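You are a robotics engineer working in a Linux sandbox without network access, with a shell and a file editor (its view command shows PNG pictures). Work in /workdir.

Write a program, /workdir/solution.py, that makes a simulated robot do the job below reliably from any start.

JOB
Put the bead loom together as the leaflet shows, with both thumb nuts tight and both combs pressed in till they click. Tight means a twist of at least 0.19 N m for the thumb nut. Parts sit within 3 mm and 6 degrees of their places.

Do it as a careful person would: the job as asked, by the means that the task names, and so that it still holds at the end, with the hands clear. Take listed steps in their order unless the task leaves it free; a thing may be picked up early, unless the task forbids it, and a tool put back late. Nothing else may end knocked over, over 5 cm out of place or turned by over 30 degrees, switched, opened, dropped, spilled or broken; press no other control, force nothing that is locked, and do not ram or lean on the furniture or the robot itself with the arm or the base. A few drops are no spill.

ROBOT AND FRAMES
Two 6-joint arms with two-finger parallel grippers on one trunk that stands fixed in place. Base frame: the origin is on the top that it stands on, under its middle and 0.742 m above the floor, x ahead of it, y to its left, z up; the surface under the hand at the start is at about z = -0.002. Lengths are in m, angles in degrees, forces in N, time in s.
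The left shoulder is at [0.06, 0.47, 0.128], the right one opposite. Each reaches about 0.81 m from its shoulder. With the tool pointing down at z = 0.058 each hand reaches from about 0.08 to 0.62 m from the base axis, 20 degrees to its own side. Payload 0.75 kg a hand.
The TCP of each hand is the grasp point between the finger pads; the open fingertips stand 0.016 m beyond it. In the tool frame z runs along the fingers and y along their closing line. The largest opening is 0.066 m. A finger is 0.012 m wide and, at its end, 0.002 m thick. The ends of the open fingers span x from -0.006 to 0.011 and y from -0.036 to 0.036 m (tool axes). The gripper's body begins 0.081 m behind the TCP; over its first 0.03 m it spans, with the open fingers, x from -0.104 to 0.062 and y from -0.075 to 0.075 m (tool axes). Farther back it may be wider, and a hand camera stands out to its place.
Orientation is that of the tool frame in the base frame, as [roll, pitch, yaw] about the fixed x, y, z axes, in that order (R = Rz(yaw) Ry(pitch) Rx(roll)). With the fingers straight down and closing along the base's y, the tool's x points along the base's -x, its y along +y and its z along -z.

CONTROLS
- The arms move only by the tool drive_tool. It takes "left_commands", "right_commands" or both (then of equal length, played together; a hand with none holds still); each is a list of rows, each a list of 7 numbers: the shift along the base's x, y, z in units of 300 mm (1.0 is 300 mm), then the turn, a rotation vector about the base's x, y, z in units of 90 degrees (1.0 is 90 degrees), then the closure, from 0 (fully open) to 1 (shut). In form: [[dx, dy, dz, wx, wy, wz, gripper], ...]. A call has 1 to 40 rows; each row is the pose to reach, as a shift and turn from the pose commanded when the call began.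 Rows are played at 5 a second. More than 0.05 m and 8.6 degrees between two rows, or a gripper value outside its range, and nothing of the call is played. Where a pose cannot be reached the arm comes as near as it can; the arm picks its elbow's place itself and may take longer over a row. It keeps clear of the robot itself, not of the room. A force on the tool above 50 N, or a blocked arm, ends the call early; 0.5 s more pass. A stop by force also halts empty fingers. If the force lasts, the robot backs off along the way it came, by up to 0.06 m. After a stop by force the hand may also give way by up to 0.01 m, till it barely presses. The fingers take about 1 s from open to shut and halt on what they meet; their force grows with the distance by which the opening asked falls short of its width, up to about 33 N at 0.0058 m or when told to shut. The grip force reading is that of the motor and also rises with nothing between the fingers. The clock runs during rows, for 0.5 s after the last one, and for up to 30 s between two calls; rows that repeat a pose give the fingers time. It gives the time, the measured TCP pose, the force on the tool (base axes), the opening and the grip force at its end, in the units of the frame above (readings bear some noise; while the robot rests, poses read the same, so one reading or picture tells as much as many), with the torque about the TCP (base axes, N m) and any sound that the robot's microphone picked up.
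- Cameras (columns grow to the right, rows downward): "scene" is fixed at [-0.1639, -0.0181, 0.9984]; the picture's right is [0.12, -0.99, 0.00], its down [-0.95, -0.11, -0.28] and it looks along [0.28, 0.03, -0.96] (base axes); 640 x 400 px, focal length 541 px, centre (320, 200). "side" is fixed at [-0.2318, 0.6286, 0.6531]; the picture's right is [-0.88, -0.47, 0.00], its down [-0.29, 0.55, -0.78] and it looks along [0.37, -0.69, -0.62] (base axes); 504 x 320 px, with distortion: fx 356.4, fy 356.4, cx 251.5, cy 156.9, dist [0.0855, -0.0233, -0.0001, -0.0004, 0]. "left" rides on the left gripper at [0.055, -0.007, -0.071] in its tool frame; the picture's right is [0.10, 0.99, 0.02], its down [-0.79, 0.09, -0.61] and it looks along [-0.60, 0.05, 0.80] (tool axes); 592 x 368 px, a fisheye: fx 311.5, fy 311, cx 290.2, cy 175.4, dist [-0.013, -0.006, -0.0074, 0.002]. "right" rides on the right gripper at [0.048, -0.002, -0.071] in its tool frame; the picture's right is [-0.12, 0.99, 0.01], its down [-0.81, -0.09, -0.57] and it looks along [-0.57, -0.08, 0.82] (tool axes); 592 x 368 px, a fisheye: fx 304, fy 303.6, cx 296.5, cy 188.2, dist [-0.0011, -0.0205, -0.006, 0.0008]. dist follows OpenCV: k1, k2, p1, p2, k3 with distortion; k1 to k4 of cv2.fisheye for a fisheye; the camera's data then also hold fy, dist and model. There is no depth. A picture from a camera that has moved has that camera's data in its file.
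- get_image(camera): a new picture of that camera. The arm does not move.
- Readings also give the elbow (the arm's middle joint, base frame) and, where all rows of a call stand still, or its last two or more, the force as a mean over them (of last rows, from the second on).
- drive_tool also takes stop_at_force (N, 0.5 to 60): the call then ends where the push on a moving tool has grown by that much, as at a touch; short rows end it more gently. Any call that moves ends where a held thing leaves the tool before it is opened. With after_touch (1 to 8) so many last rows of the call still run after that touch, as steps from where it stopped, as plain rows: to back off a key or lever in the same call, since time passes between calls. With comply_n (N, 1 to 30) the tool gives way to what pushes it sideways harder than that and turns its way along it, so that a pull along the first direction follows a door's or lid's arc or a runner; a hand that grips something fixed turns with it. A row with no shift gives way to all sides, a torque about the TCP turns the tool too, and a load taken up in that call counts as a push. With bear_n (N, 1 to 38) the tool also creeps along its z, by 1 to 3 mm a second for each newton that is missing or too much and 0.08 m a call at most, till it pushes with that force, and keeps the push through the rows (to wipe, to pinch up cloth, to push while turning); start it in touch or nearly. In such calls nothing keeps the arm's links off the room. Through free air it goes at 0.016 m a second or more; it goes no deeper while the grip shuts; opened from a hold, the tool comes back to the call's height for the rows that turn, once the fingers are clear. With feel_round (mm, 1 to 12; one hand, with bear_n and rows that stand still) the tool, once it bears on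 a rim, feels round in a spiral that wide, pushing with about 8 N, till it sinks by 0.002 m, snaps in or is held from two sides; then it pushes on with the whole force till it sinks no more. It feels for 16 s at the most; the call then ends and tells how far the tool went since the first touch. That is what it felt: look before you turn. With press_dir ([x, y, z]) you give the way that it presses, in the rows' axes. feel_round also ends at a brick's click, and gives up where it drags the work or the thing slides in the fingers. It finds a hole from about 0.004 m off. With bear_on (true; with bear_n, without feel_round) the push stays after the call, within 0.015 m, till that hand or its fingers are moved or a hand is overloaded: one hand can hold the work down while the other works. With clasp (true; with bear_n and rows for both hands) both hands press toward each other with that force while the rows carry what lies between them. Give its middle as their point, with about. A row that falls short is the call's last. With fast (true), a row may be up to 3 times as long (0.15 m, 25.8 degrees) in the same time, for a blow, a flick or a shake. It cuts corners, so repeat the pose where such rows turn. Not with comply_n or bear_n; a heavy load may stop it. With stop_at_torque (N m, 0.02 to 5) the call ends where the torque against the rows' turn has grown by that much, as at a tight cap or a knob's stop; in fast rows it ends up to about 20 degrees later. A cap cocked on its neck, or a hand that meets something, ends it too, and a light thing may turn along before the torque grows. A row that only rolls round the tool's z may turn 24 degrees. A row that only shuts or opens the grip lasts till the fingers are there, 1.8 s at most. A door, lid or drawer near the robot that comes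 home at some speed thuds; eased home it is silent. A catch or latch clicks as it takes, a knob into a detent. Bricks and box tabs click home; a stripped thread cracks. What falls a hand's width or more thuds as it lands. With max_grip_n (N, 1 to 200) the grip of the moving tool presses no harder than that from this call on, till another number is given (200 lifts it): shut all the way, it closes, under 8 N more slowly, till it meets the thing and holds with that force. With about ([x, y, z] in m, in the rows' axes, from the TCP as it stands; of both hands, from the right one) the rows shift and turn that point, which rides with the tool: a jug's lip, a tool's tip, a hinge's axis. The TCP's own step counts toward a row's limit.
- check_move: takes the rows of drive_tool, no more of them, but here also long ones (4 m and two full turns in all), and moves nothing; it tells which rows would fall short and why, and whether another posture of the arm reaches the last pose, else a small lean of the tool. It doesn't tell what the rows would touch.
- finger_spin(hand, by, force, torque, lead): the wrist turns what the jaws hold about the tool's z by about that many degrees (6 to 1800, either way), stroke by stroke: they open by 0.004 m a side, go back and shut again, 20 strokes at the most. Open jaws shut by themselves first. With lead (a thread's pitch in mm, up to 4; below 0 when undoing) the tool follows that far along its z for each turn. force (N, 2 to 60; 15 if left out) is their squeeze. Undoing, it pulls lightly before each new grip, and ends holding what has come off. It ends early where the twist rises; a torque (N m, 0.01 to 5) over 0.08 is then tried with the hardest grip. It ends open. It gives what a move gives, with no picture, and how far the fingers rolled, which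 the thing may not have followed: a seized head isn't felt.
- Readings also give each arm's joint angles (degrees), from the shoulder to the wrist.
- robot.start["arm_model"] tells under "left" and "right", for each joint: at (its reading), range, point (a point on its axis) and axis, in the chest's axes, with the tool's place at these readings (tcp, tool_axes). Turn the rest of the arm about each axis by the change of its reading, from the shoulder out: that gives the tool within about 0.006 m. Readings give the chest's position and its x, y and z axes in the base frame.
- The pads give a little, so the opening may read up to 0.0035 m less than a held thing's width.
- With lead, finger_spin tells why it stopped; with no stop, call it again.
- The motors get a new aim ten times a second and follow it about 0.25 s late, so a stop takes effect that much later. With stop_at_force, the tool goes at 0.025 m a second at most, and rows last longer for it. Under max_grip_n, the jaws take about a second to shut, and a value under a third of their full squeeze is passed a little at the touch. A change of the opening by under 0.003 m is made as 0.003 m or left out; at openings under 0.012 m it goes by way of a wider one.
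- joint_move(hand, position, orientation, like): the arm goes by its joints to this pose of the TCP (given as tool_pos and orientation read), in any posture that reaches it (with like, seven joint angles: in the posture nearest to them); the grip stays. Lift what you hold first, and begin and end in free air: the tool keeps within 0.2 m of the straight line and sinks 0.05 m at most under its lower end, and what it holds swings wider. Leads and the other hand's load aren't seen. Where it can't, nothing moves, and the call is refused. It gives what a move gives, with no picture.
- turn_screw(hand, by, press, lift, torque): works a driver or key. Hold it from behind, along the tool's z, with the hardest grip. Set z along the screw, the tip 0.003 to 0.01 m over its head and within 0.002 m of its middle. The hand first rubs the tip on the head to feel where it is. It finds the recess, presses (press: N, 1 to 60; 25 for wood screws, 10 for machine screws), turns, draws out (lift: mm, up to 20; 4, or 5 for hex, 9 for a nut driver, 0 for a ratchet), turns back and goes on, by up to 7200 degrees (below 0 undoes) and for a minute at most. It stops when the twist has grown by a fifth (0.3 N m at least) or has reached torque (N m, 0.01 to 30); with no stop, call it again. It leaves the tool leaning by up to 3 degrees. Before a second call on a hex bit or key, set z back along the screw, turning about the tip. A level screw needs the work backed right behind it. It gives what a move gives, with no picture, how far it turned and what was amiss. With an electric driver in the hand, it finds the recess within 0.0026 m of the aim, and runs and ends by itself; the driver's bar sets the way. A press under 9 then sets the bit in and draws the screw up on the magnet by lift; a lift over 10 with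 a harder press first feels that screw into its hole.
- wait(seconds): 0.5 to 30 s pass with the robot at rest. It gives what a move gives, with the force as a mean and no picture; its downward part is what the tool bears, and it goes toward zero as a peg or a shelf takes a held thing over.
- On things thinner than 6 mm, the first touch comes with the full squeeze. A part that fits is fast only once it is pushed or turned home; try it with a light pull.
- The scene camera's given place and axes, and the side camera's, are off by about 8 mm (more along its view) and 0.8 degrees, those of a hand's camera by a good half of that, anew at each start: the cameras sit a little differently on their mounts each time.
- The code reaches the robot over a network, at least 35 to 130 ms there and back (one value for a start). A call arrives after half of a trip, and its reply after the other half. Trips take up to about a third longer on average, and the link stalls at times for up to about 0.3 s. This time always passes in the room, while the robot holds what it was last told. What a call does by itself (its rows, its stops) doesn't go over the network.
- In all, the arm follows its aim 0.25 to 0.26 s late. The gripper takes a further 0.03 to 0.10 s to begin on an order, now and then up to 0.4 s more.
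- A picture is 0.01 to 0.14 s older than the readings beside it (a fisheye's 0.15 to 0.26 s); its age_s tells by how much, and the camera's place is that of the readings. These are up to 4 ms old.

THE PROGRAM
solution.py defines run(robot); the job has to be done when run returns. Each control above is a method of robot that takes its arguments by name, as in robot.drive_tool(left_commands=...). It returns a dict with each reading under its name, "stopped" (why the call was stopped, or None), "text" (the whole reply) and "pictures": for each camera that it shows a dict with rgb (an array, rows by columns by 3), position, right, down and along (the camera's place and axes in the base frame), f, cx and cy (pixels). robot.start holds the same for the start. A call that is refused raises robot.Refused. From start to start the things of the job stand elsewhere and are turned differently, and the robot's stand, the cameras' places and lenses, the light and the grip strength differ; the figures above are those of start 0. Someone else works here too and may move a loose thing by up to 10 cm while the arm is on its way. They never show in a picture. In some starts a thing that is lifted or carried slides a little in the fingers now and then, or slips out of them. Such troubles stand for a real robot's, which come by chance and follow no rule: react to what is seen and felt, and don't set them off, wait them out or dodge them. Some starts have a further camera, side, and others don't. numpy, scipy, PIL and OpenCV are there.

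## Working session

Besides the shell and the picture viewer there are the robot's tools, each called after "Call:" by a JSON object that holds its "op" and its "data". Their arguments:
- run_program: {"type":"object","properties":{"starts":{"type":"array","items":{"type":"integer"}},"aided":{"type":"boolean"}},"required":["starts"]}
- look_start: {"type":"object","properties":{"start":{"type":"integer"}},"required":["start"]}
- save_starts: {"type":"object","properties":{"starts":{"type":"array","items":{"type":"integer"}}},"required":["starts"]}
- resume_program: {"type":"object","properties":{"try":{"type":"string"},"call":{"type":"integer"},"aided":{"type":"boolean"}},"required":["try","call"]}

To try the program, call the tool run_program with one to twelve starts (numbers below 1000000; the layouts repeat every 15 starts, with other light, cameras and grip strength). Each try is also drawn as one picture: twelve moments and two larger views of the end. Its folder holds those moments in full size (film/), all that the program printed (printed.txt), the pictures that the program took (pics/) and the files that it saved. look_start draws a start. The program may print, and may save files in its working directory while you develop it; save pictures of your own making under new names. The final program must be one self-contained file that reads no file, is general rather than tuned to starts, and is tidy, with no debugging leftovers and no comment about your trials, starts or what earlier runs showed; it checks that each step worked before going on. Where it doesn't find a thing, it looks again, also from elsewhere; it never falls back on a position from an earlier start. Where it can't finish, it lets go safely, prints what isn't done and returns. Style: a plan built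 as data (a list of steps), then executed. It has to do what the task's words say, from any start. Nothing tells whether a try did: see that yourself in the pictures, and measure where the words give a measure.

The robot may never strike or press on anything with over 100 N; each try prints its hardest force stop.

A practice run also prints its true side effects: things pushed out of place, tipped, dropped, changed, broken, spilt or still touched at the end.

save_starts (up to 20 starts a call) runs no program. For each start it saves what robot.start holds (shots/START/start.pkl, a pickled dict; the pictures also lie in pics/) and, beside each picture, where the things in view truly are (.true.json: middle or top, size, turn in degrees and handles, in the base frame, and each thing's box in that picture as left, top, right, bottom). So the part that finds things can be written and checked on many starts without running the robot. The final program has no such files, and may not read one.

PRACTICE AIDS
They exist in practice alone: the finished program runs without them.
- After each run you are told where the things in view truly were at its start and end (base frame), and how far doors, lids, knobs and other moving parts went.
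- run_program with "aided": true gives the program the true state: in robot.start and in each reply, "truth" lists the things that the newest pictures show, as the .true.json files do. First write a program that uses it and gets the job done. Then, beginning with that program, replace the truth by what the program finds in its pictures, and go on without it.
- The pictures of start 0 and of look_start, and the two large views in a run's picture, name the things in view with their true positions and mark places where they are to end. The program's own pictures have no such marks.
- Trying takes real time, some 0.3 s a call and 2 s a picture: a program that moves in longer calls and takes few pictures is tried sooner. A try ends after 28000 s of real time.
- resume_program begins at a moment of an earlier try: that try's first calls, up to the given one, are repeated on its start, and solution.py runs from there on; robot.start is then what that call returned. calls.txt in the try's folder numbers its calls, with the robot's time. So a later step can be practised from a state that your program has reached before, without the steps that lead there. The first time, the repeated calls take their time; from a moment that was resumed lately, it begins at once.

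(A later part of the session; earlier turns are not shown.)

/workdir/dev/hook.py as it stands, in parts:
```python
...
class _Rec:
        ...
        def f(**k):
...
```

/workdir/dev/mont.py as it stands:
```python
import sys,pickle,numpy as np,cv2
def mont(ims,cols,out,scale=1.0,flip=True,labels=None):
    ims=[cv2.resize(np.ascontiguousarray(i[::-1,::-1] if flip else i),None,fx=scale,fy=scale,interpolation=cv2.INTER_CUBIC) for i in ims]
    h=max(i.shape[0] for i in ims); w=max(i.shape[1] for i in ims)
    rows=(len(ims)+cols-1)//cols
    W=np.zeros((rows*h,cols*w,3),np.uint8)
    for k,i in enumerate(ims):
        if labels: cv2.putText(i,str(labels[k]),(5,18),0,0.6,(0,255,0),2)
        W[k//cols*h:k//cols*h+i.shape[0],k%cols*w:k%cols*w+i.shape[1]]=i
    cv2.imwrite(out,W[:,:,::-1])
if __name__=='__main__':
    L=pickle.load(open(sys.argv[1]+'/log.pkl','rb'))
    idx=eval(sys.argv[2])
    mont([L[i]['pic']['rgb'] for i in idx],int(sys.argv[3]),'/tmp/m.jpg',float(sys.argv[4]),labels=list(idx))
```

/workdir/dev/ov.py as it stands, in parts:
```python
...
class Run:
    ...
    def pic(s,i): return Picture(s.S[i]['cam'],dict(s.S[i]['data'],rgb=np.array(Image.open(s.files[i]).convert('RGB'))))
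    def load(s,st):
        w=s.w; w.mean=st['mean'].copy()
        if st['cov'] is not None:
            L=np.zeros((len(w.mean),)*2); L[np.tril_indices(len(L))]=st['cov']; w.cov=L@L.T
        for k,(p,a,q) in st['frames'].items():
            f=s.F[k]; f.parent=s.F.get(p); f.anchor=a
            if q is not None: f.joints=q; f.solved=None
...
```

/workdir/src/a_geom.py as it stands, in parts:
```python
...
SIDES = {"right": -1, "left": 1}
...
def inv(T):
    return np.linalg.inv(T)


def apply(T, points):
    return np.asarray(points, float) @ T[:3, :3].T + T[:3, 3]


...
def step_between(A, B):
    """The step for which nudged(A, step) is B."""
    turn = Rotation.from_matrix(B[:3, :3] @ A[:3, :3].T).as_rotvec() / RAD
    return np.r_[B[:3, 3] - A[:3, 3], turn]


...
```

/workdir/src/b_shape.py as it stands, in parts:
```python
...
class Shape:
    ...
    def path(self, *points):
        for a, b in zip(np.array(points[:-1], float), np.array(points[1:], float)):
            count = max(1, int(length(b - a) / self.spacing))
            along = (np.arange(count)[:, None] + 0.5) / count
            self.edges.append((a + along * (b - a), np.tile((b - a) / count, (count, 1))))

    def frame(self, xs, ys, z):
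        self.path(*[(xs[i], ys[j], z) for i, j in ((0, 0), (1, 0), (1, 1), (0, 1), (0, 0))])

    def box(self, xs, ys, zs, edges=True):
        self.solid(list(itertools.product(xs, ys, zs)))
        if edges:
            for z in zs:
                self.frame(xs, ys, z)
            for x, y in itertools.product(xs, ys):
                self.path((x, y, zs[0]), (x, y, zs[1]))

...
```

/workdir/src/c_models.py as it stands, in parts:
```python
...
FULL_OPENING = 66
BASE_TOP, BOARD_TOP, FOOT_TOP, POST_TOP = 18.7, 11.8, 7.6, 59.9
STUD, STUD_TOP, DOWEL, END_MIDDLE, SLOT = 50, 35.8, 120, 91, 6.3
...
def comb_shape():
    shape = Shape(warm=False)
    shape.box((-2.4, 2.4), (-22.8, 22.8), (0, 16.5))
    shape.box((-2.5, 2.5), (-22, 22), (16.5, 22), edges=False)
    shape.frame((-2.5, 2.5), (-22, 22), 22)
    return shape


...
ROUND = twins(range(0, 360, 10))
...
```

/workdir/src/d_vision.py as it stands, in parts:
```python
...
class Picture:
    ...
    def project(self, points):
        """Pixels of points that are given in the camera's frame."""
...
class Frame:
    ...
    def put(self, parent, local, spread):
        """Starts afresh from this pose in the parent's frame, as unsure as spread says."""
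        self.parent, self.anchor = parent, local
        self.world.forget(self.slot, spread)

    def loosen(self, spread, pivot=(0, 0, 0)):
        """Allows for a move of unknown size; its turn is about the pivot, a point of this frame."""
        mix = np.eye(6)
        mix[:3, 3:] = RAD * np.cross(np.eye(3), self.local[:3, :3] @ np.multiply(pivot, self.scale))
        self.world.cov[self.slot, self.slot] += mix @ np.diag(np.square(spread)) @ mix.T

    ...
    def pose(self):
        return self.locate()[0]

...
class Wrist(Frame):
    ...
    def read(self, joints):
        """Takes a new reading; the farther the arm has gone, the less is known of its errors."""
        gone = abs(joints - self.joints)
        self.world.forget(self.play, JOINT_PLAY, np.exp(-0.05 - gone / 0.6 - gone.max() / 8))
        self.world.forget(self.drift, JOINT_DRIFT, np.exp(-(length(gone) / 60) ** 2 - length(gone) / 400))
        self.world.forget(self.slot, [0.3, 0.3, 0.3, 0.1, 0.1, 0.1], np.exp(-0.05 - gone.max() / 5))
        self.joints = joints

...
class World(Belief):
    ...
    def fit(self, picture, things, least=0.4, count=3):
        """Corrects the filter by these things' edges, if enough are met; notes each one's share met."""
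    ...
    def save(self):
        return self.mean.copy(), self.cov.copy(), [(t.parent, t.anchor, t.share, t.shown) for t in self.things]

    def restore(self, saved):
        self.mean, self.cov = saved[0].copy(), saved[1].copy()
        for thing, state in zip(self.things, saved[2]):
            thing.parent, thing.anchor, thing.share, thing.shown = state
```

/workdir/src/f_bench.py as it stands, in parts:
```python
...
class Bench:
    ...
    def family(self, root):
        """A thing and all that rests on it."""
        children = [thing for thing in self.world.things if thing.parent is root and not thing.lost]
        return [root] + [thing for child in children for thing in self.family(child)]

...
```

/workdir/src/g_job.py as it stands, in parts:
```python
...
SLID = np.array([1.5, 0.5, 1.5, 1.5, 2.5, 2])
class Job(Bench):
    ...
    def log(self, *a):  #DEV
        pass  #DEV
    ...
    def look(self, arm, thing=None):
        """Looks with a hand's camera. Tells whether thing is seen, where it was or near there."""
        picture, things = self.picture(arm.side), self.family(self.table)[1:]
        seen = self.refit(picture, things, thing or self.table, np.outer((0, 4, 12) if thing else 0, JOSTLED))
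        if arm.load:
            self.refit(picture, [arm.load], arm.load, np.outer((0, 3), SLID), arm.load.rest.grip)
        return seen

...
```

View /tmp/m.jpg

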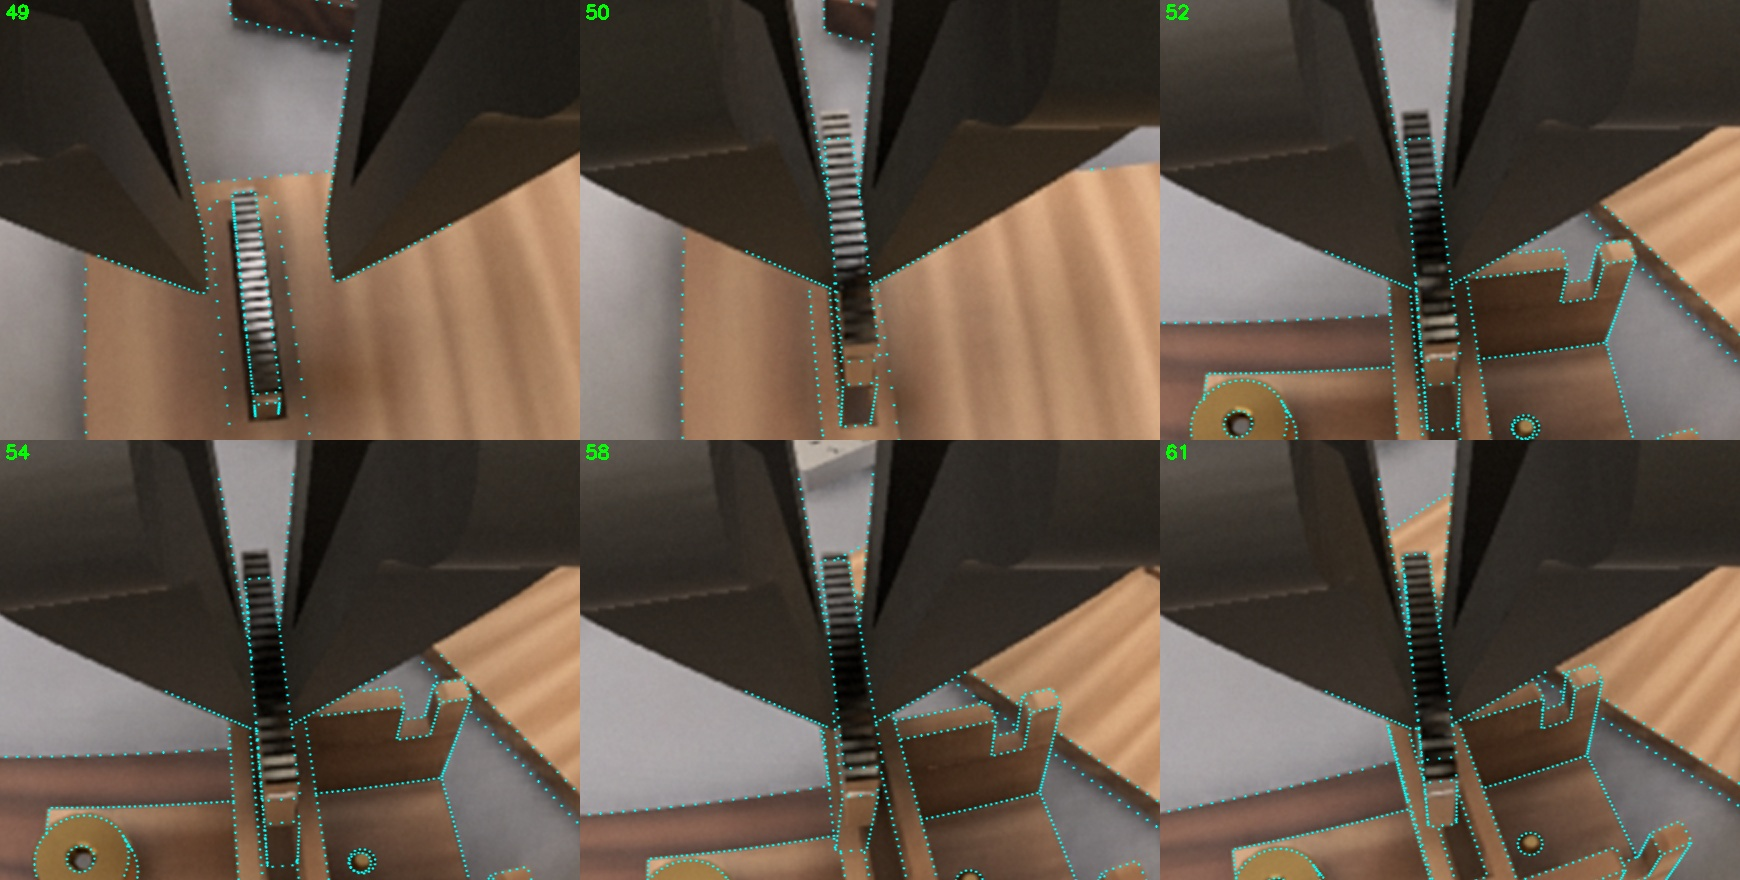

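```bash
cd /workdir && cat dev/z.py dev/lib.py; for r in 009_start0 009_start7 010_start0 010_start7 011_start2 011_start3 011_start4 011_start7 012_start5 012_start6 012_start9; do echo == $r; python3 dev/br.py $r "STEP" "XXXX" | grep felt | sed -e 's/| P[0-9]* //g' -e 's/| look [a-z ]*[0-9.]* [0-9] //g' -e 's/| c //g' | cut -c1-520; done
```

```text
from ov import *
# zoom on a named thing: z.py run "[(pic,'name'),...]" [half] [o]
def zoom(r,i,name,half=45,over=False,pt=(0,0,5),out=420):
    p=r.pic(i); r.after(i); f=r.n[name]
    c=p.project(apply(inv(r.w.cameras[p.camera].pose),f.at(pose(pt))[:3,3][None]))[0]
    im=draw(r.w,p) if over else cv2.resize(p.rgb.astype(np.uint8),None,fx=2,fy=2,interpolation=cv2.INTER_CUBIC)
    im=cv2.getRectSubPix(np.ascontiguousarray(im),(4*half,4*half),(2*c[0],2*c[1]))
    return cv2.resize(im,(out,out),interpolation=cv2.INTER_CUBIC)
if __name__=='__main__':
    r=Run(sys.argv[1]); L=eval(sys.argv[2]); ims=[zoom(r,*a) for a in L]
    mont(ims,min(4,len(ims)),'/tmp/m.jpg',1,labels=[a[0] for a in L])
import os; os.environ['OMP_NUM_THREADS']='1'; os.environ['OPENBLAS_NUM_THREADS']='1'
import pickle,json,time,sys,glob
for f in sorted(glob.glob('/workdir/src/*.py')): exec(compile(open(f).read(),f,'exec'))
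from mont import mont
np.set_printoptions(suppress=True,linewidth=200,precision=2)
class Fake:
    def __init__(s,i): s.start=pickle.load(open(f'/workdir/shots/{i}/start.pkl','rb'))
def draw(w,pic,things=None,z=2,col=(0,255,255),im=None):
    if im is None: im=cv2.resize(pic.rgb.astype(np.uint8),None,fx=z,fy=z,interpolation=cv2.INTER_CUBIC)
    sk=Sketch(w,pic,things or w.solids())
    for p in (sk.pixels+.5)*z-.5: cv2.circle(im,(int(p[0]*16),int(p[1]*16)),10,col,-1,cv2.LINE_AA,4)
    return im
== 009_start0
== 009_start7
== 010_start0
STEP right end | grip 25.1 91.1 [0.0 -0.0 -57.3] [6.9 4.5 57.3] | in hand [-0.2 -0.1 0.2 0.1 -0.1 0.1] | hover [1.2 -1.8 20.5 -0.1 -1.1 0.1] | trimmed [0.6 0.2 19.5 0.4 -0.7 -0.1] | touch [0.9 -1.6 17.7 0.3 -0.5 -0.0] | 28:bear_n=4 feel_round=3 F 3.8 STOP5 it sank and bears again, or is held from two sides [sync] ['the right tool went sinc | felt [-0.5 -0.4 0.6 -0.5 0.1 0.0] | down [-0.3 -0.1 0.7 -0.3 0.0 0.0] | 31:bear_n=8 F 11.6 | pressed [-0.3 -0.1 0.7 -0.3 0.0 0.0] | seen [-0.4 0.2 -0.0 -0.6 0.0 -0.2] | seated 
== 010_start7
STEP right comb | grip 14.3 94.8 [0.0 -0.0 -57.3] [0.0 4.5 26.7] | in hand [-0.0 -0.1 0.2 0.1 0.0 -0.0] | hover [0.6 -0.5 7.8 -0.0 -0.5 -0.3] | trimmed [-0.5 0.1 5.8 0.0 0.0 -0.1] | touch [-0.4 0.2 5.7 0.1 -0.0 -0.1] | 268:bear_n=4 feel_round=3 F 4.2 STOP5 it sank and bears again, or is held from two sides [sync] ['the right tool went sinc | felt [-0.2 -0.7 -0.1 -0.8 -0.7 0.1] | down [-0.2 -0.7 -0.1 -0.8 -0.7 -0.0] | 271:bear_n=15 F 18.2 | pressed [-0.1 -0.4 -0.1 -0.5 -0.7 -0.1] | 272:bear_n=26 F 30.7 | pressed [0.
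STEP right roller | grip 17.2 5.8 [0.0 -0.0 -57.3] [0.0 -4.5 11.0] | in hand [-0.1 -0.1 -0.8 0.0 -0.3 -0.5] | hover [-1.4 0.3 17.9 -0.1 -0.3 -0.0] | trimmed [-1.1 0.3 17.8 -0.1 -0.3 -0.1] | touch [-0.3 0.1 14.3 0.2 -0.2 0.7] | 309:bear_n=4 feel_round=3 F -1.2 STOP5 it sank and bears again, or is held from two sides [sync] ['the right tool went sinc | felt [-0.9 0.3 6.2 0.7 0.5 -0.0] | down [-0.8 0.6 4.8 1.1 0.4 0.4] | 312:bear_n=10 F 10.5 | pressed [-0.9 0.4 4.0 1.1 0.4 0.4] | 313:bear_n=18 F 21.0 | pressed [-0.9 0
== 011_start2
STEP fit right end | likely 0.7 [209.2 -219.2 40.9] | close [(0.7, 0), (0.7, 0), (0.7, 0), (0.7, 0), (0.6, 0)] | FOUND [211.2 -221.5 40.3] 2.6 0.6 | chose 25.4 92.6 0.6 0.0 | in hand [0.2 -0.1 0.2 0.1 -0.3 0.1] | chose 0.7 2.7 0.6 0.0 | hover [0.2 -0.1 21.1 0.4 -0.4 -0.1] | trimmed [0.2 -0.1 21.1 0.4 -0.4 -0.1] | touch [1.4 1.8 17.0 0.9 -0.7 -0.3] | 35:bear_n=4 feel_round=3 F 2.6 STOP5 it sank and bears again, or is held from two sides [sync] ['the right tool went sinc | felt [-2.9 -2.3 7.6 0.3 -0.6 0.8] | down [-2
== 011_start3
STEP fit right end | chose 23.7 91.8 0.0 0.0 | in hand [-0.0 0.1 0.1 0.0 0.1 0.1] | chose 0.7 -6.5 0.7 0.0 | hover [1.5 -0.1 20.4 -0.0 -0.7 0.1] | trimmed [-0.1 0.3 20.5 0.0 -0.3 -0.0] | touch [0.8 -0.7 15.7 0.0 -0.5 0.1] | 29:bear_n=4 feel_round=3 F 1.4 STOP5 it sank and bears again, or is held from two sides [sync] ['the right tool went sinc | felt [1.1 -0.4 7.4 -0.1 -1.1 -0.2] | down [1.4 1.9 0.7 0.4 -1.0 -0.2] | seen [0.4 0.3 1.1 -1.5 -0.6 -0.2] | seated 0.7 483.2 [0.5 -0.3 -0.2] | 
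STEP fit right nut | chose 30.5 71.5 10.0 0.0 | in hand [-0.2 0.2 1.0 -0.5 2.6 -0.1] | chose 7.9 82.9 7.8 0.0 | hover [-0.2 0.4 14.6 0.2 -0.4 -0.2] | trimmed [0.0 0.0 14.9 0.0 -0.5 0.1] | touch [-0.8 0.6 10.1 0.1 -0.1 -0.1] | 93:bear_n=4 feel_round=3 F -3.5 STOP5 it sank and bears again, or is held from two sides [sync] ['the right tool went sinc | felt [-0.2 -0.8 4.2 0.2 0.3 0.2] | down [0.0 -0.7 4.0 0.8 -0.9 0.4] | seen [-0.4 -0.2 4.9 3.5 -0.2 0.5] | seated 0.6 82.3 [0.5 -0.1 4.5] | 
== 011_start4
STEP fit left end | chose 26.8 -94.8 0.0 0.0 | in hand [0.1 -0.1 0.0 -0.0 -0.0 -0.1] | chose 0.4 1.4 0.4 0.0 | hover [1.9 -0.5 22.8 0.1 -0.6 0.3] | trimmed [0.4 -1.4 22.8 -0.0 -0.4 0.3] | touch [0.9 -0.8 17.1 -0.2 -0.5 0.0] | 64:bear_n=4 feel_round=3 F 3.2 STOP5 it sank and bears again, or is held from two sides [sync] ['the left tool went since | felt [-3.2 -0.5 8.5 -0.6 -1.2 3.6] | down [-2.0 -6.5 5.2 -2.1 -1.1 3.8] | seen [-3.5 -0.1 7.2 4.1 1.0 4.4] | hover [-0.8 -0.1 21.1 -3.6 1.2 -0.4] | trimmed [-0.1 0.1 21.1
== 011_start7
STEP fit right end | chose 25.5 95.3 0.0 0.0 | in hand [0.2 -0.0 -0.2 0.0 0.0 0.1] | chose 0.8 -16.6 0.8 0.0 | hover [1.1 -0.6 21.1 0.3 -0.9 -0.3] | trimmed [0.7 0.8 22.0 0.6 -0.6 -0.3] | touch [1.2 0.0 18.4 0.8 -0.3 0.1] | 34:bear_n=4 feel_round=3 F -2.1 STOP5 it sank and bears again, or is held from two sides [sync] ['the right tool went sinc | felt [-1.7 -0.8 0.3 -0.3 0.0 0.2] | down [-1.6 -0.7 0.3 -0.3 0.1 0.2] | seen [-0.5 0.4 0.1 -0.4 -0.0 0.2] | seated 0.7 507.6 [0.2 0.4 -0.1] | 
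STEP fit left nut | chose 30.9 -81.5 10.0 0.0 | in hand [-1.9 0.4 2.8 0.5 -5.5 0.3] | chose 15.5 -113.8 15.5 0.0 | hover [-0.2 0.5 12.2 0.3 0.1 -0.2] | trimmed [-0.0 0.4 12.1 0.2 0.1 -0.2] | touch [0.3 -0.7 11.4 -0.0 -0.4 -0.1] | 299:bear_n=4 feel_round=3 F 0.9 ['the left tool went since the first touch: [0.008, 0.0061, -0.0047]'] | felt [8.1 5.8 6.6 0.7 0.2 0.6] | down [8.6 6.5 6.3 0.3 0.2 0.3] | seen [-1.1 -1.4 6.8 -0.4 0.5 1.5] | seated 0.8 75.0 [0.4 0.0 6.0] | 
== 012_start5
STEP fit right nut | chose 31.4 82.0 10.0 0.0 | in hand [0.7 0.1 -0.3 -0.8 3.4 -0.2] | chose 6.9 84.0 6.9 0.0 | hover [0.2 0.1 14.0 0.3 -0.3 0.2] | trimmed [0.2 0.1 14.0 0.3 -0.3 0.2] | touch [0.1 -0.7 6.4 0.1 -0.0 -0.1] | down [0.3 -0.7 6.2 0.1 -0.0 -0.1] | down [0.4 -0.7 6.2 0.1 -0.0 -0.1] | seen [-1.0 0.4 6.1 3.7 6.4 0.5] | hover [1.1 1.1 14.9 -0.1 -0.3 -0.1] | trimmed [-0.6 -2.0 15.3 -1.0 0.2 -0.1] | touch [-0.6 0.3 6.8 -0.1 0.2 0.2] | down [-0.6 0.5 6.8 -0.1 0.2 0.2] | down [-0.6 0.5 6.8 -0.1 0.2 0.2] | seen [
STEP fit left nut | chose 31.1 -71.7 10.0 0.0 | in hand [0.8 -0.3 0.7 1.2 2.7 0.3] | chose 10.9 -97.3 7.7 0.3 | hover [-0.6 -0.5 15.9 -0.5 0.7 -0.2] | trimmed [0.1 0.2 16.1 -0.3 0.5 -0.2] | touch [-0.7 -0.3 10.4 -0.1 0.4 -0.0] | 327:bear_n=4 feel_round=3 F 5.9 STOP5 it sank and bears again, or is held from two sides [sync] ['the left tool went since | felt [-0.2 -0.7 6.6 0.5 0.3 -0.2] | down [-0.3 -0.7 6.6 0.1 0.3 -0.3] | seen [-0.1 -0.3 6.8 -1.4 -0.5 0.1] | seated 0.7 89.4 [0.3 -0.3 5.7] | 
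STEP fit left comb | chose 14.0 -102.0 0.0 0.0 | in hand [-0.5 -0.1 0.4 0.3 -0.5 0.1] | chose 0.9 -6.1 0.9 0.0 | hover [1.1 0.7 8.8 0.2 -0.0 0.5] | trimmed [-0.1 -0.1 9.7 0.1 0.3 0.2] | touch [0.1 -0.5 5.8 -0.2 0.1 0.2] | 546:bear_n=4 feel_round=3 F 3.6 STOP5 it sank and bears again, or is held from two sides [sync] ['the left tool went since | felt [-0.9 0.4 -0.1 0.2 -0.0 -0.0] | down [-0.9 0.4 -0.1 0.2 -0.0 0.1] | seen [1.2 1.1 -1.4 1.7 -3.0 -0.1] | seated 0.6 95.0 [0.3 0.4 0.4] | 
STEP fit left roller | chose 17.1 -11.3 0.0 0.1 | in hand [0.1 0.0 0.1 0.0 0.2 0.1] | chose 15.2 -6.2 15.2 0.0 | hover [0.9 -0.0 25.3 -0.1 -0.0 0.2] | trimmed [0.1 -0.4 25.4 -0.2 0.2 0.1] | touch [-0.3 -0.3 17.8 -0.2 0.1 -0.2] | seen [0.6 -0.0 17.7 -0.4 -1.7 0.1] | hover [0.1 0.1 25.3 -0.2 -0.0 0.0] | trimmed [0.1 0.1 25.3 -0.2 -0.0 0.0] | touch [-0.1 -0.6 17.7 -0.2 -0.1 -0.1] | 614:bear_n=4 feel_round=3 F 4.7 STOP5 it sank and bears again, or is held from two sides [sync] ['the left tool went since | felt [-0.5 -0
== 012_start6
STEP fit left nut | chose 32.2 -69.5 10.0 0.0 | in hand [-0.4 -0.5 0.2 3.5 -1.3 1.1] | chose 25.2 -124.2 11.9 1.3 | hover [0.2 0.4 16.0 -0.3 -0.4 0.3] | trimmed [-0.2 -0.2 15.7 -0.3 -0.2 0.1] | touch [0.6 -0.4 7.8 -0.1 -0.2 -0.1] | down [0.7 -0.4 7.5 -0.1 -0.4 -0.2] | down [0.5 -0.4 6.8 -0.2 -0.6 -0.4] | seen [0.6 0.6 8.4 1.0 -2.8 -0.5] | hover [0.1 0.9 14.4 1.4 0.1 0.1] | trimmed [-0.4 -0.1 14.0 1.2 0.2 -0.1] | touch [1.1 -2.6 13.0 -0.5 -0.3 -0.2] | 489:bear_n=4 feel_round=3 F 7.8 ['the left tool went since the fi
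STEP fit right comb | chose 10.3 89.8 0.0 0.0 | in hand [-0.6 0.1 0.7 -0.7 -0.2 0.2] | chose 0.7 -31.4 0.7 0.0 | hover [0.3 -0.2 10.3 -0.1 0.1 0.1] | trimmed [0.3 -0.2 10.3 -0.1 0.1 0.1] | touch [0.4 0.9 5.9 0.4 0.1 -0.1] | 821:bear_n=4 feel_round=3 F 4.9 STOP5 it sank and bears again, or is held from two sides [sync] ['the right tool went sinc | felt [-0.3 0.4 -0.1 0.2 -0.0 -0.0] | down [-0.3 0.4 -0.2 0.2 -0.0 -0.0] | seen [0.8 -1.4 -1.5 -2.0 -1.8 0.1] | seated 0.5 98.5 [0.1 -0.4 0.1] | 
STEP fit left comb | chose 8.5 -89.5 0.0 0.0 | in hand [-0.2 0.1 0.2 -0.1 -0.6 0.1] | chose 1.1 -31.3 1.0 0.0 | hover [-0.1 0.8 6.7 0.7 -0.4 0.1] | trimmed [0.3 -0.1 6.7 0.5 -0.8 0.0] | touch [-0.7 0.6 4.5 0.1 -0.6 -0.2] | 861:bear_n=4 feel_round=3 F 6.0 STOP5 it sank and bears again, or is held from two sides [sync] ['the left tool went since | felt [-1.6 2.2 -0.7 0.8 0.2 -0.5] | down [-2.3 3.6 -1.0 0.2 0.2 -0.3] | seen [1.9 0.4 -1.8 -0.3 -3.2 -1.2] | 865: F -6.1 ['heard: pop'] | seated 0.7 77.6 [0.7 0.1 0.4] | 
STEP fit right spool | chose 2.3 19.2 0.0 0.0 | in hand [0.2 -0.1 -0.1 -0.0 0.1 0.0] | chose 0.4 60.0 0.1 0.0 | hover [0.1 1.7 37.6 -0.0 -0.1 -0.1] | trimmed [0.2 -0.1 38.1 -0.5 -0.3 -0.2] | touch [0.5 2.3 30.9 0.4 -0.2 0.2] | 981:bear_n=4 feel_round=3 F 0.3 STOP5 it sank and bears again, or is held from two sides [sync] ['the right tool went sinc | felt [1.1 1.0 1.4 1.0 -0.1 0.1] | down [0.9 1.2 0.4 1.2 -0.0 0.1] | seen [-0.4 -0.4 0.5 -1.8 1.4 0.1] | seated 0.8 199.2 [0.0 0.0 0.1] | 
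== 012_start9
STEP fit right nut | chose 30.7 65.8 10.0 0.0 | in hand [0.6 0.1 -0.1 -2.2 2.2 -0.6] | chose 26.8 112.9 8.7 1.8 | hover [0.2 -0.6 13.0 -0.3 -0.6 0.0] | trimmed [0.2 -0.2 12.4 -0.2 -0.5 0.0] | touch [-0.4 0.4 10.6 0.1 0.1 0.0] | 84:bear_n=4 feel_round=3 F -0.4 STOP5 it sank and bears again, or is held from two sides [sync] ['the right tool went sinc | felt [-0.4 -0.6 7.8 -0.7 0.4 -0.1] | seen [-0.3 -0.6 7.5 -2.1 -0.8 -0.1] | seated 0.6 89.0 [-0.0 -0.4 6.8] | 
STEP fit left nut | chose 0.9 -86.3 0.0 0.0 | in hand [0.3 0.0 -0.4 0.5 1.7 -0.0] | chose 13.8 -66.0 1.4 1.2 | hover [0.6 -1.1 15.7 -0.2 -0.0 0.2] | trimmed [0.0 -0.2 15.8 0.1 -0.1 0.3] | touch [1.1 -1.9 10.1 -0.3 -0.2 -0.0] | 336:bear_n=4 feel_round=3 F -3.8 STOP5 it sank and bears again, or is held from two sides [sync] ['the left tool went since | felt [0.5 -1.2 7.0 -0.7 -0.3 0.1] | down [0.5 -1.2 7.0 -0.7 -0.3 0.1] | seen [0.2 0.1 7.3 0.9 0.1 0.1] | seated 0.6 94.7 [0.5 0.1 7.3] | 
STEP fit right comb | chose 13.0 95.6 0.0 0.0 | in hand [-0.3 0.1 -0.0 -0.3 -0.3 0.5] | chose 0.8 23.2 0.8 0.0 | hover [0.8 1.0 10.2 -0.3 -0.2 -0.3] | trimmed [-0.8 -1.1 10.2 -0.8 0.1 -0.1] | touch [0.1 1.2 6.2 -0.1 -0.2 -0.0] | 554:bear_n=4 feel_round=3 F -0.7 STOP5 it sank and bears again, or is held from two sides [sync] ['the right tool went sinc | felt [-0.1 0.3 5.1 -0.5 -0.1 -0.2] | seen [0.0 0.3 5.3 -0.6 -0.5 -0.4] | hover [-0.4 -0.3 8.6 0.6 -0.1 0.2] | trimmed [0.3 0.3 9.2 0.7 -0.2 0.1] | touch [0.8 0.4 5.9
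STEP fit left comb | chose 0.7 -76.8 0.0 0.0 | in hand [-0.7 0.2 -0.1 -0.5 0.1 0.1] | chose 0.1 23.1 0.1 0.0 | hover [0.7 0.1 10.6 0.0 0.1 -0.5] | trimmed [-0.1 -0.6 12.3 0.1 0.3 0.0] | touch [0.1 -2.4 6.7 -0.1 0.0 0.0] | 597:bear_n=4 feel_round=3 F 1.2 STOP5 it sank and bears again, or is held from two sides [sync] ['the left tool went since | felt [-0.2 -0.1 0.8 0.1 -0.1 -0.2] | 598: F 14.3 ['heard: snap'] | down [-0.5 -0.1 -0.3 0.2 -0.3 -0.3] | seen [0.7 0.8 -1.1 1.1 -1.8 -0.5] | seated 0.5 98.3 [0.3 0.3 0.2] | 
```

```bash
cd /workdir/dev && cat > /tmp/zz.py <<'E'
from ov import *
ims=[]
for run,idx in (('012_start8',[50,52,68,70]),('012_start5',None),('012_start6',None),('012_start9',None)):
    r=Run(run)
    if idx is None:
        idx=[i for i,s in enumerate(r.S) if any(f[0] in (['right comb'],['left comb']) for f in s['fits'])]; idx=[idx[0],idx[-2]]
    for i in idx:
        p=r.pic(i); r.load(r.S[i]['after']); c=r.n[p.camera+' comb']
        px=p.project(apply(inv(r.w.cameras[p.camera].pose),[c.middle]))[0].astype(int)
        im=p.rgb[max(px[1]-85,0):px[1]+85,px[0]-22:px[0]+22].astype(np.uint8); im=cv2.resize(im,(44*4,170*4),interpolation=cv2.INTER_CUBIC); ims.append(im)
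Image.fromarray(np.hstack(ims)).save('/tmp/m.jpg',quality=92)
E
PYTHONPATH=. python3 /tmp/zz.py
```

```text
Traceback (most recent call last):
  File "/tmp/zz.py", line 1, in <module>
    from ov import *
  File "/workdir/dev/ov.py", line 1, in <module>
    from lib import *
  File "/workdir/dev/lib.py", line 3, in <module>
    for f in sorted(glob.glob('/workdir/src/*.py')): exec(compile(open(f).read(),f,'exec'))
                                                     ~~~~^^^^^^^^^^^^^^^^^^^^^^^^^^^^^^^^^^
  File "/workdir/src/a_geom.py", line 11, in <module>
    import cv2
ModuleNotFoundError: No module named 'cv2'
```

View /tmp/m.jpg

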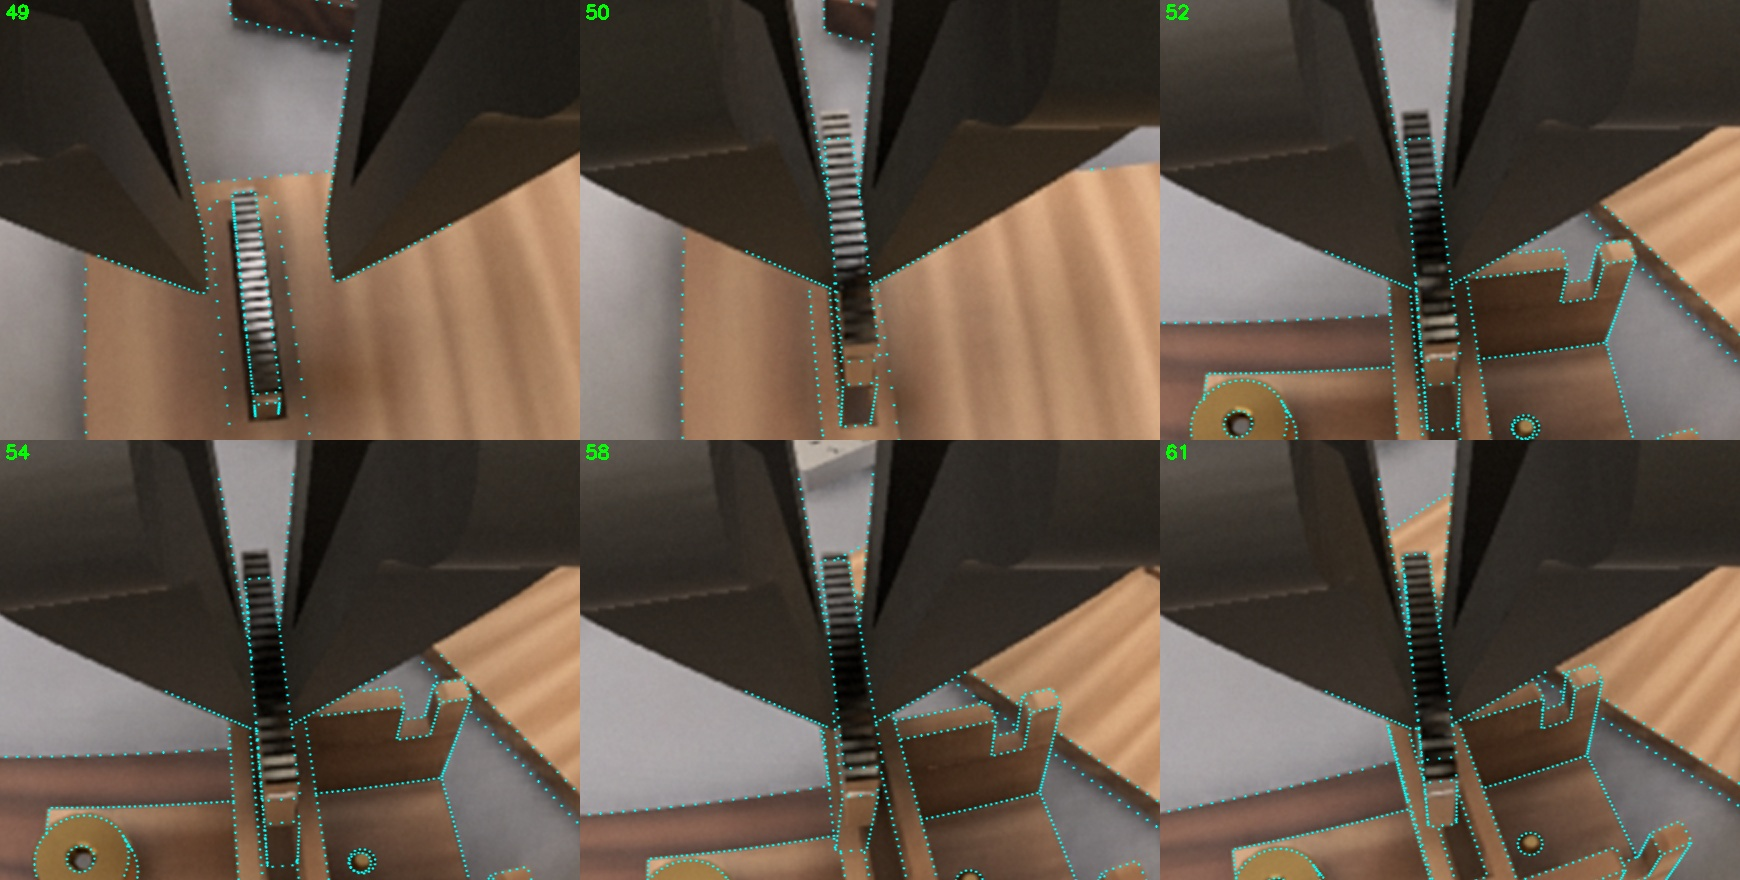

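```bash
cd /workdir/dev && cp /tmp/zz.py zz.py && python3 zz.py && echo ok
```

```text
ok
```

View /tmp/m.jpg

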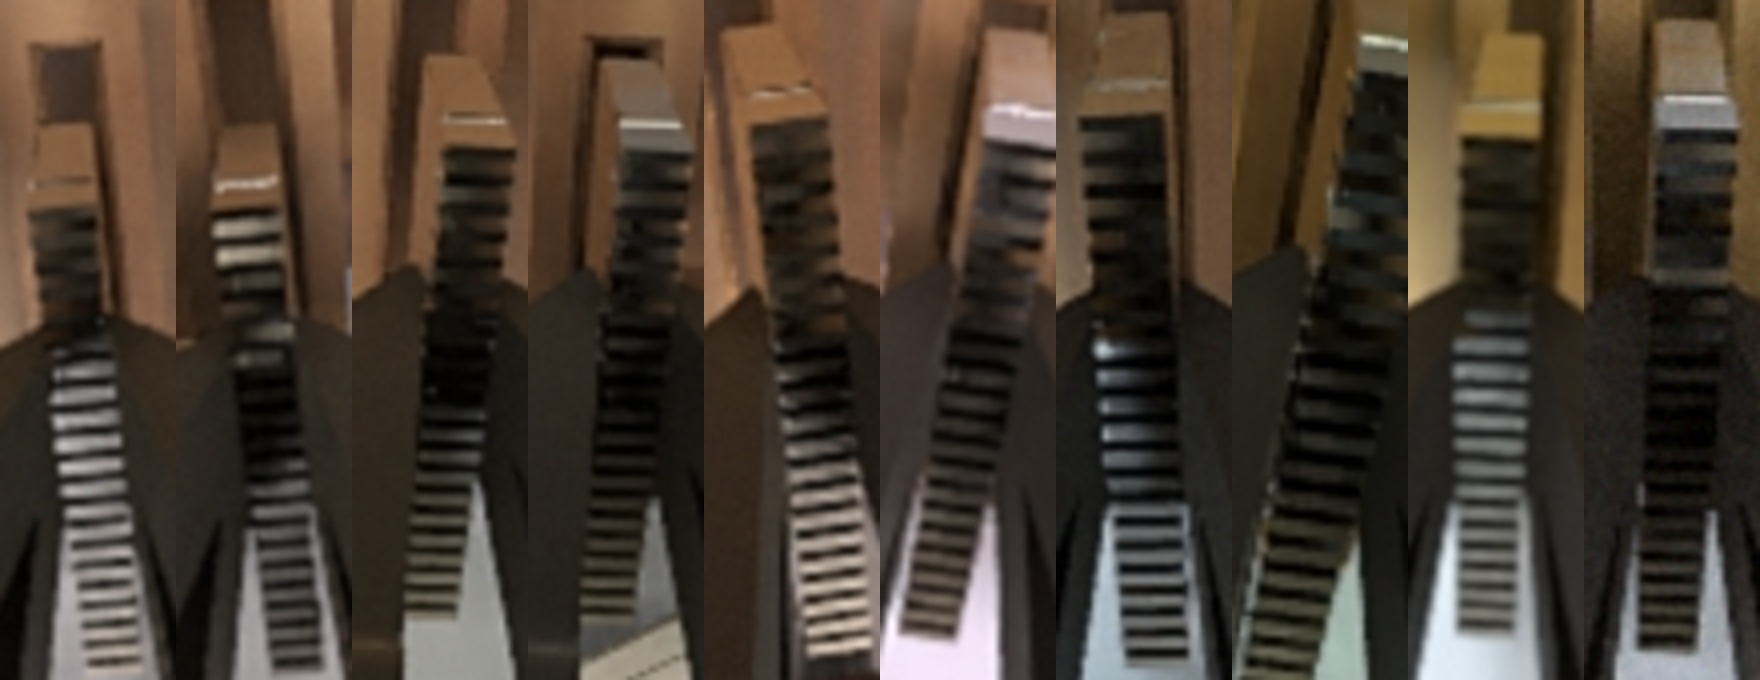

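```bash
cd /workdir/dev && cat > zz.py <<'E'
from ov import *
ims=[]; ys=np.arange(-26,26,.04); xs=np.arange(-1.5,1.5,.08)
for run in ('012_start8','012_start5','012_start6','012_start9'):
    r=Run(run)
    for side in SIDES:
      idx=[i for i,s in enumerate(r.S) if any(f[0] in ([side+' comb'],) for f in s['fits'])]
      for i in (idx[0]-1,idx[0],idx[1]):
        p=r.pic(i); r.load(r.S[i]['after']); c=r.n[p.camera+' comb']; cam=r.w.cameras[p.camera].pose
        sg=np.sign(apply(inv(c.pose),cam[:3,3])[1])
        P=np.array([(x,sg*y,22) for x in xs for y in ys])*c.scale
        px=p.project(apply(inv(cam)@c.pose,P)).reshape(len(xs),len(ys),2)
        im=cv2.remap(p.rgb,np.float32(px),None,cv2.INTER_CUBIC); g=np.log(im.mean(2)+8); g=g-cv2.GaussianBlur(g,(0,0),40); im=np.clip(128+250*g,0,255).astype(np.uint8)
        prof=g.mean(0)*(abs(ys)<20); best=max((abs((prof*np.exp(2j*np.pi*ys/q)).sum()),q) for q in np.arange(1.5,2.6,.005))
        print(run,side,i,round(best[1],3),round(np.angle((prof*np.exp(2j*np.pi*ys/best[1])).sum())/2/np.pi*best[1],2),end=' | ')
        im=np.dstack([im]*3); im[:4,::50]=(255,0,0); im[:,[100,650,1200]]=(0,255,0); ims.append(im)
Image.fromarray(np.vstack(ims)).save('/tmp/m.jpg',quality=92)
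E
python3 zz.py
```

```text
012_start8 right 49 2.205 -0.39 | 012_start8 right 50 2.405 0.69 | 012_start8 right 51 2.47 1.19 | 012_start8 left 67 2.205 -0.41 | 012_start8 left 68 2.13 -0.61 | 012_start8 left 69 2.165 -0.3 | 012_start5 right 50 2.19 -0.28 | 012_start5 right 51 2.21 -0.57 | 012_start5 right 52 2.265 0.68 | 012_start5 left 57 2.21 -0.38 | 012_start5 left 58 2.15 -0.55 | 012_start5 left 59 2.15 -0.29 | 012_start6 right 56 2.2 -0.42 | 012_start6 right 57 2.175 -0.56 | 012_start6 right 58 2.1 -0.42 | 012_start6 left 63 2.215 -0.39 | 012_start6 left 64 2.16 -0.69 | 012_start6 left 65 2.17 -0.22 | 012_start9 right 48 2.21 -0.39 | 012_start9 right 49 2.19 -0.34 | 012_start9 right 50 2.12 -0.38 | 012_start9 left 57 2.2 -0.45 | 012_start9 left 58 2.185 -0.3 | 012_start9 left 59 2.215 -0.07 | 
```

View /tmp/m.jpg

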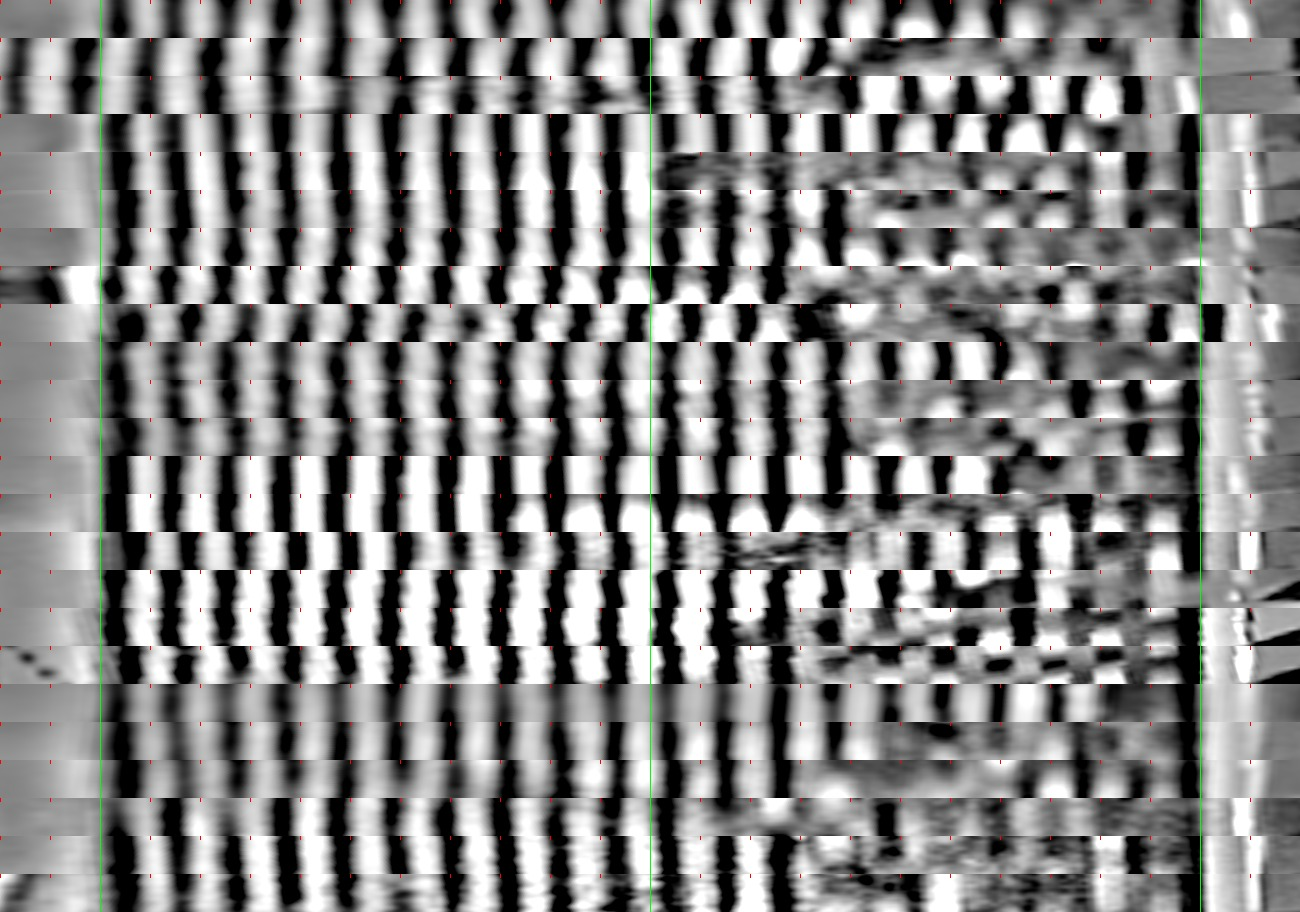

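```bash
cd /workdir/dev && cat > t4.py <<'E'
from ov import *
# in-hand recovery test: t4.py kind [nperturb] [runs]
kind=sys.argv[1]; N=int(sys.argv[2]); runs=sys.argv[3].split(',') if len(sys.argv)>3 else ('012_start8','012_start5','012_start6','012_start9')
rng=np.random.default_rng(1); E0=[];E1=[]
for run in runs:
    r=Run(run); j,w=r.job,r.w
    for side in SIDES:
        name=side+' '+kind
        idx=[i for i,s in enumerate(r.S) if any(f[0]==[name] for f in s['fits'][1:]) and name in r.n and s['fits'][0][1]['frames'][r.n[name].slot.start][0]==j.arms[side].wrist.slot.start]
        if not idx: continue
        part=r.n[name]; r.load(r.S[idx[0]]['fits'][0][1]); ref=part.local; arm=j.arms[side]; arm.load=part; out=[]
        for i in idx[:2]:
            pic=r.pic(i); j.picture=lambda c:pic
            for k in range(N+1):
                r.load(r.S[i]['fits'][0][1])
                d=rng.standard_normal(6)*[3,0,3,0,6,0]*(k>0)
                g=apply(ref,np.multiply(part.rest.grip,part.scale))
                part.put(arm.wrist,pose(g+d[:3],d[3:])@pose(-g)@ref,np.zeros(6)); part.loosen(SLID,part.rest.grip)
                j.look(arm); e=step_between(ref,part.local)
                if part.kind.twins is ROUND: e[5]=0
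                if kind=='roller': e[3]=0
                (E1 if k else E0).append(e)
                out.append(('\n   ' if k==0 else '')+f"{e[0]:.1f},{e[2]:.1f},{e[4]:.0f}°/{part.share:.2f}")
        arm.load=None
        if len(sys.argv)>4: print(run,side,' '.join(out))
for E in (E0,E1):
    E=abs(np.array(E))
    if len(E): print('median',np.median(E,0),'p90',np.percentile(E,90,axis=0),'max',E.max(0),'bad',np.mean((E[:,0]>2)|(E[:,4]>5)).round(2))
E
time python3 t4.py comb 3
cd .. && cp src/c_models.py /tmp/c_models_old.py && python3 - <<'E'
p='/workdir/src/c_models.py'; s=open(p).read()
s=s.replace("""    shape.box((-2.5, 2.5), (-22, 22), (16.5, 22), edges=False)
    shape.frame((-2.5, 2.5), (-22, 22), 22)
""","""    shape.box((-2.45, 2.45), (-22.5, 22.5), (16.5, COMB_TOP), edges=False)
    shape.frame((-2.45, 2.45), (-22.5, 22.5), COMB_TOP)
    for y in np.linspace(-21.45, 21.45, 40):
        shape.path((-1.5, y, COMB_TOP), (1.5, y, COMB_TOP))
""").replace("BASE_TOP, BOARD_TOP, FOOT_TOP, POST_TOP = 18.7, 11.8, 7.6, 59.9","BASE_TOP, BOARD_TOP, FOOT_TOP, POST_TOP, COMB_TOP = 18.7, 11.8, 7.6, 59.9, 22.5")
open(p,'w').write(s)
E
cd dev; python3 t4.py comb 3
```

```text
median [0.53 0.08 0.23 0.41 0.33 0.23] p90 [0.78 0.35 0.59 0.82 0.72 0.45] max [0.82 1.23 1.2  3.27 0.81 0.51] bad 0.0
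median [0.51 0.09 0.55 0.51 0.86 0.3 ] p90 [3.34 1.04 2.89 2.99 8.34 0.56] max [ 7.71  1.62 10.84  6.55 11.73  1.62] bad 0.29
median [0.49 0.06 0.59 0.32 0.28 0.18] p90 [0.64 0.31 0.99 0.67 0.8  0.37] max [0.69 1.22 1.02 3.1  2.52 0.51] bad 0.0
median [0.75 0.12 1.1  0.5  1.11 0.27] p90 [4.14 0.99 3.75 2.63 7.37 0.83] max [ 8.39  1.67  7.9   6.65 35.03  2.68] bad 0.33
real	0m27.347s
user	0m26.184s
sys	0m0.883s
```

```bash
cd /workdir/dev && cat > t5.py <<'E'
from ov import *
# merit of the true in-hand pose against the best wrong one
kind=sys.argv[1]; N=int(sys.argv[2]); runs=('012_start8','012_start5','012_start6','012_start9')
rng=np.random.default_rng(1); M=[]
for run in runs:
    r=Run(run); j,w=r.job,r.w
    for side in SIDES:
        name=side+' '+kind
        if name not in r.n: continue
        idx=[i for i,s in enumerate(r.S) if any(f[0]==[name] for f in s['fits'][1:]) and s['fits'][0][1]['frames'][r.n[name].slot.start][0]==j.arms[side].wrist.slot.start]
        if not idx: continue
        part=r.n[name]; r.load(r.S[idx[0]]['fits'][0][1]); ref=part.local; arm=j.arms[side]
        for i in idx[:3]:
            pic=r.pic(i); r.load(r.S[i]['fits'][0][1]); w.fit(pic,j.family(j.table)[1:]); sv=w.save(); res=[]
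            for k in range(N+1):
                w.restore(sv); d=rng.standard_normal(6)*[4,0,4,0,8,0]*(k>0)
                g=apply(ref,np.multiply(part.rest.grip,part.scale))
                part.put(arm.wrist,pose(g+d[:3],d[3:])@pose(-g)@ref,np.zeros(6)); part.loosen(SLID*(3 if k else 1),part.rest.grip)
                m=w.fit(pic,[part]); e=step_between(ref,part.local); chi=w.report[3]
                res.append((m+0.003*min(chi,20+.3*chi),e))
            good=max([m for m,e in res if abs(e[0])<1.5 and abs(e[4])<4] or [0]); bad=max([(m,tuple(e[[0,2,4]].round(0))) for m,e in res if abs(e[0])>2 or abs(e[4])>5] or [(0,0)])
            M.append(good-bad[0]); print(f"{good:.2f}/{bad[0]:.2f}",np.array(bad[1]) if bad[0]>good-.02 else '',end=' | ')
print('\n',np.sort(M))
E
python3 t5.py comb 8; cp ../src/c_models.py /tmp/c_models_new.py; cp /tmp/c_models_old.py ../src/c_models.py; python3 t5.py comb 8; cp /tmp/c_models_new.py ../src/c_models.py
```

```text
0.68/0.58  | 0.72/0.67  | 0.73/0.64  | 0.69/0.63  | 0.72/0.66  | 0.73/0.60  | 0.71/0.65  | 0.77/0.63  | 0.75/0.61  | 0.72/0.62  | 0.74/0.67  | 0.74/0.58  | 0.74/0.62  | 0.75/0.63  | 0.76/0.68  | 0.72/0.65  | 0.75/0.59  | 0.75/0.59  | 0.72/0.60  | 0.77/0.64  | 0.76/0.61  | 0.74/0.59  | 0.72/0.62  | 0.71/0.62  | 
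 [0.05 0.06 0.07 0.07 0.07 0.07 0.08 0.08 0.1  0.1  0.1  0.1  0.12 0.12 0.13 0.13 0.13 0.14 0.14 0.15 0.15 0.16 0.16 0.17]
0.62/0.61 [ 8. -3. 11.] | 0.67/0.66 [ 0. -2.  7.] | 0.63/0.64 [ 0. -2.  7.] | 0.64/0.60  | 0.66/0.00  | 0.66/0.52  | 0.59/0.63 [ -9.  -8. -26.] | 0.71/0.71 [-3.  3.  7.] | 0.70/0.65  | 0.63/0.63 [  3. -11.  -1.] | 0.65/0.64 [  3. -14.  -4.] | 0.66/0.58  | 0.69/0.61  | 0.69/0.68 [-1. -4. 21.] | 0.71/0.70 [-3.  2. -2.] | 0.61/0.63 [  2.  14. -16.] | 0.64/0.66 [  3. -11.  32.] | 0.64/0.60  | 0.68/0.64  | 0.76/0.68  | 0.73/0.67  | 0.66/0.65 [ 10. -12.   6.] | 0.67/0.62  | 0.69/0.61  | 
 [-0.04 -0.02 -0.02 -0.01 -0.   -0.    0.    0.    0.01  0.01  0.01  0.02  0.04  0.04  0.04  0.05  0.06  0.06  0.07  0.07  0.08  0.09  0.14  0.66]
```

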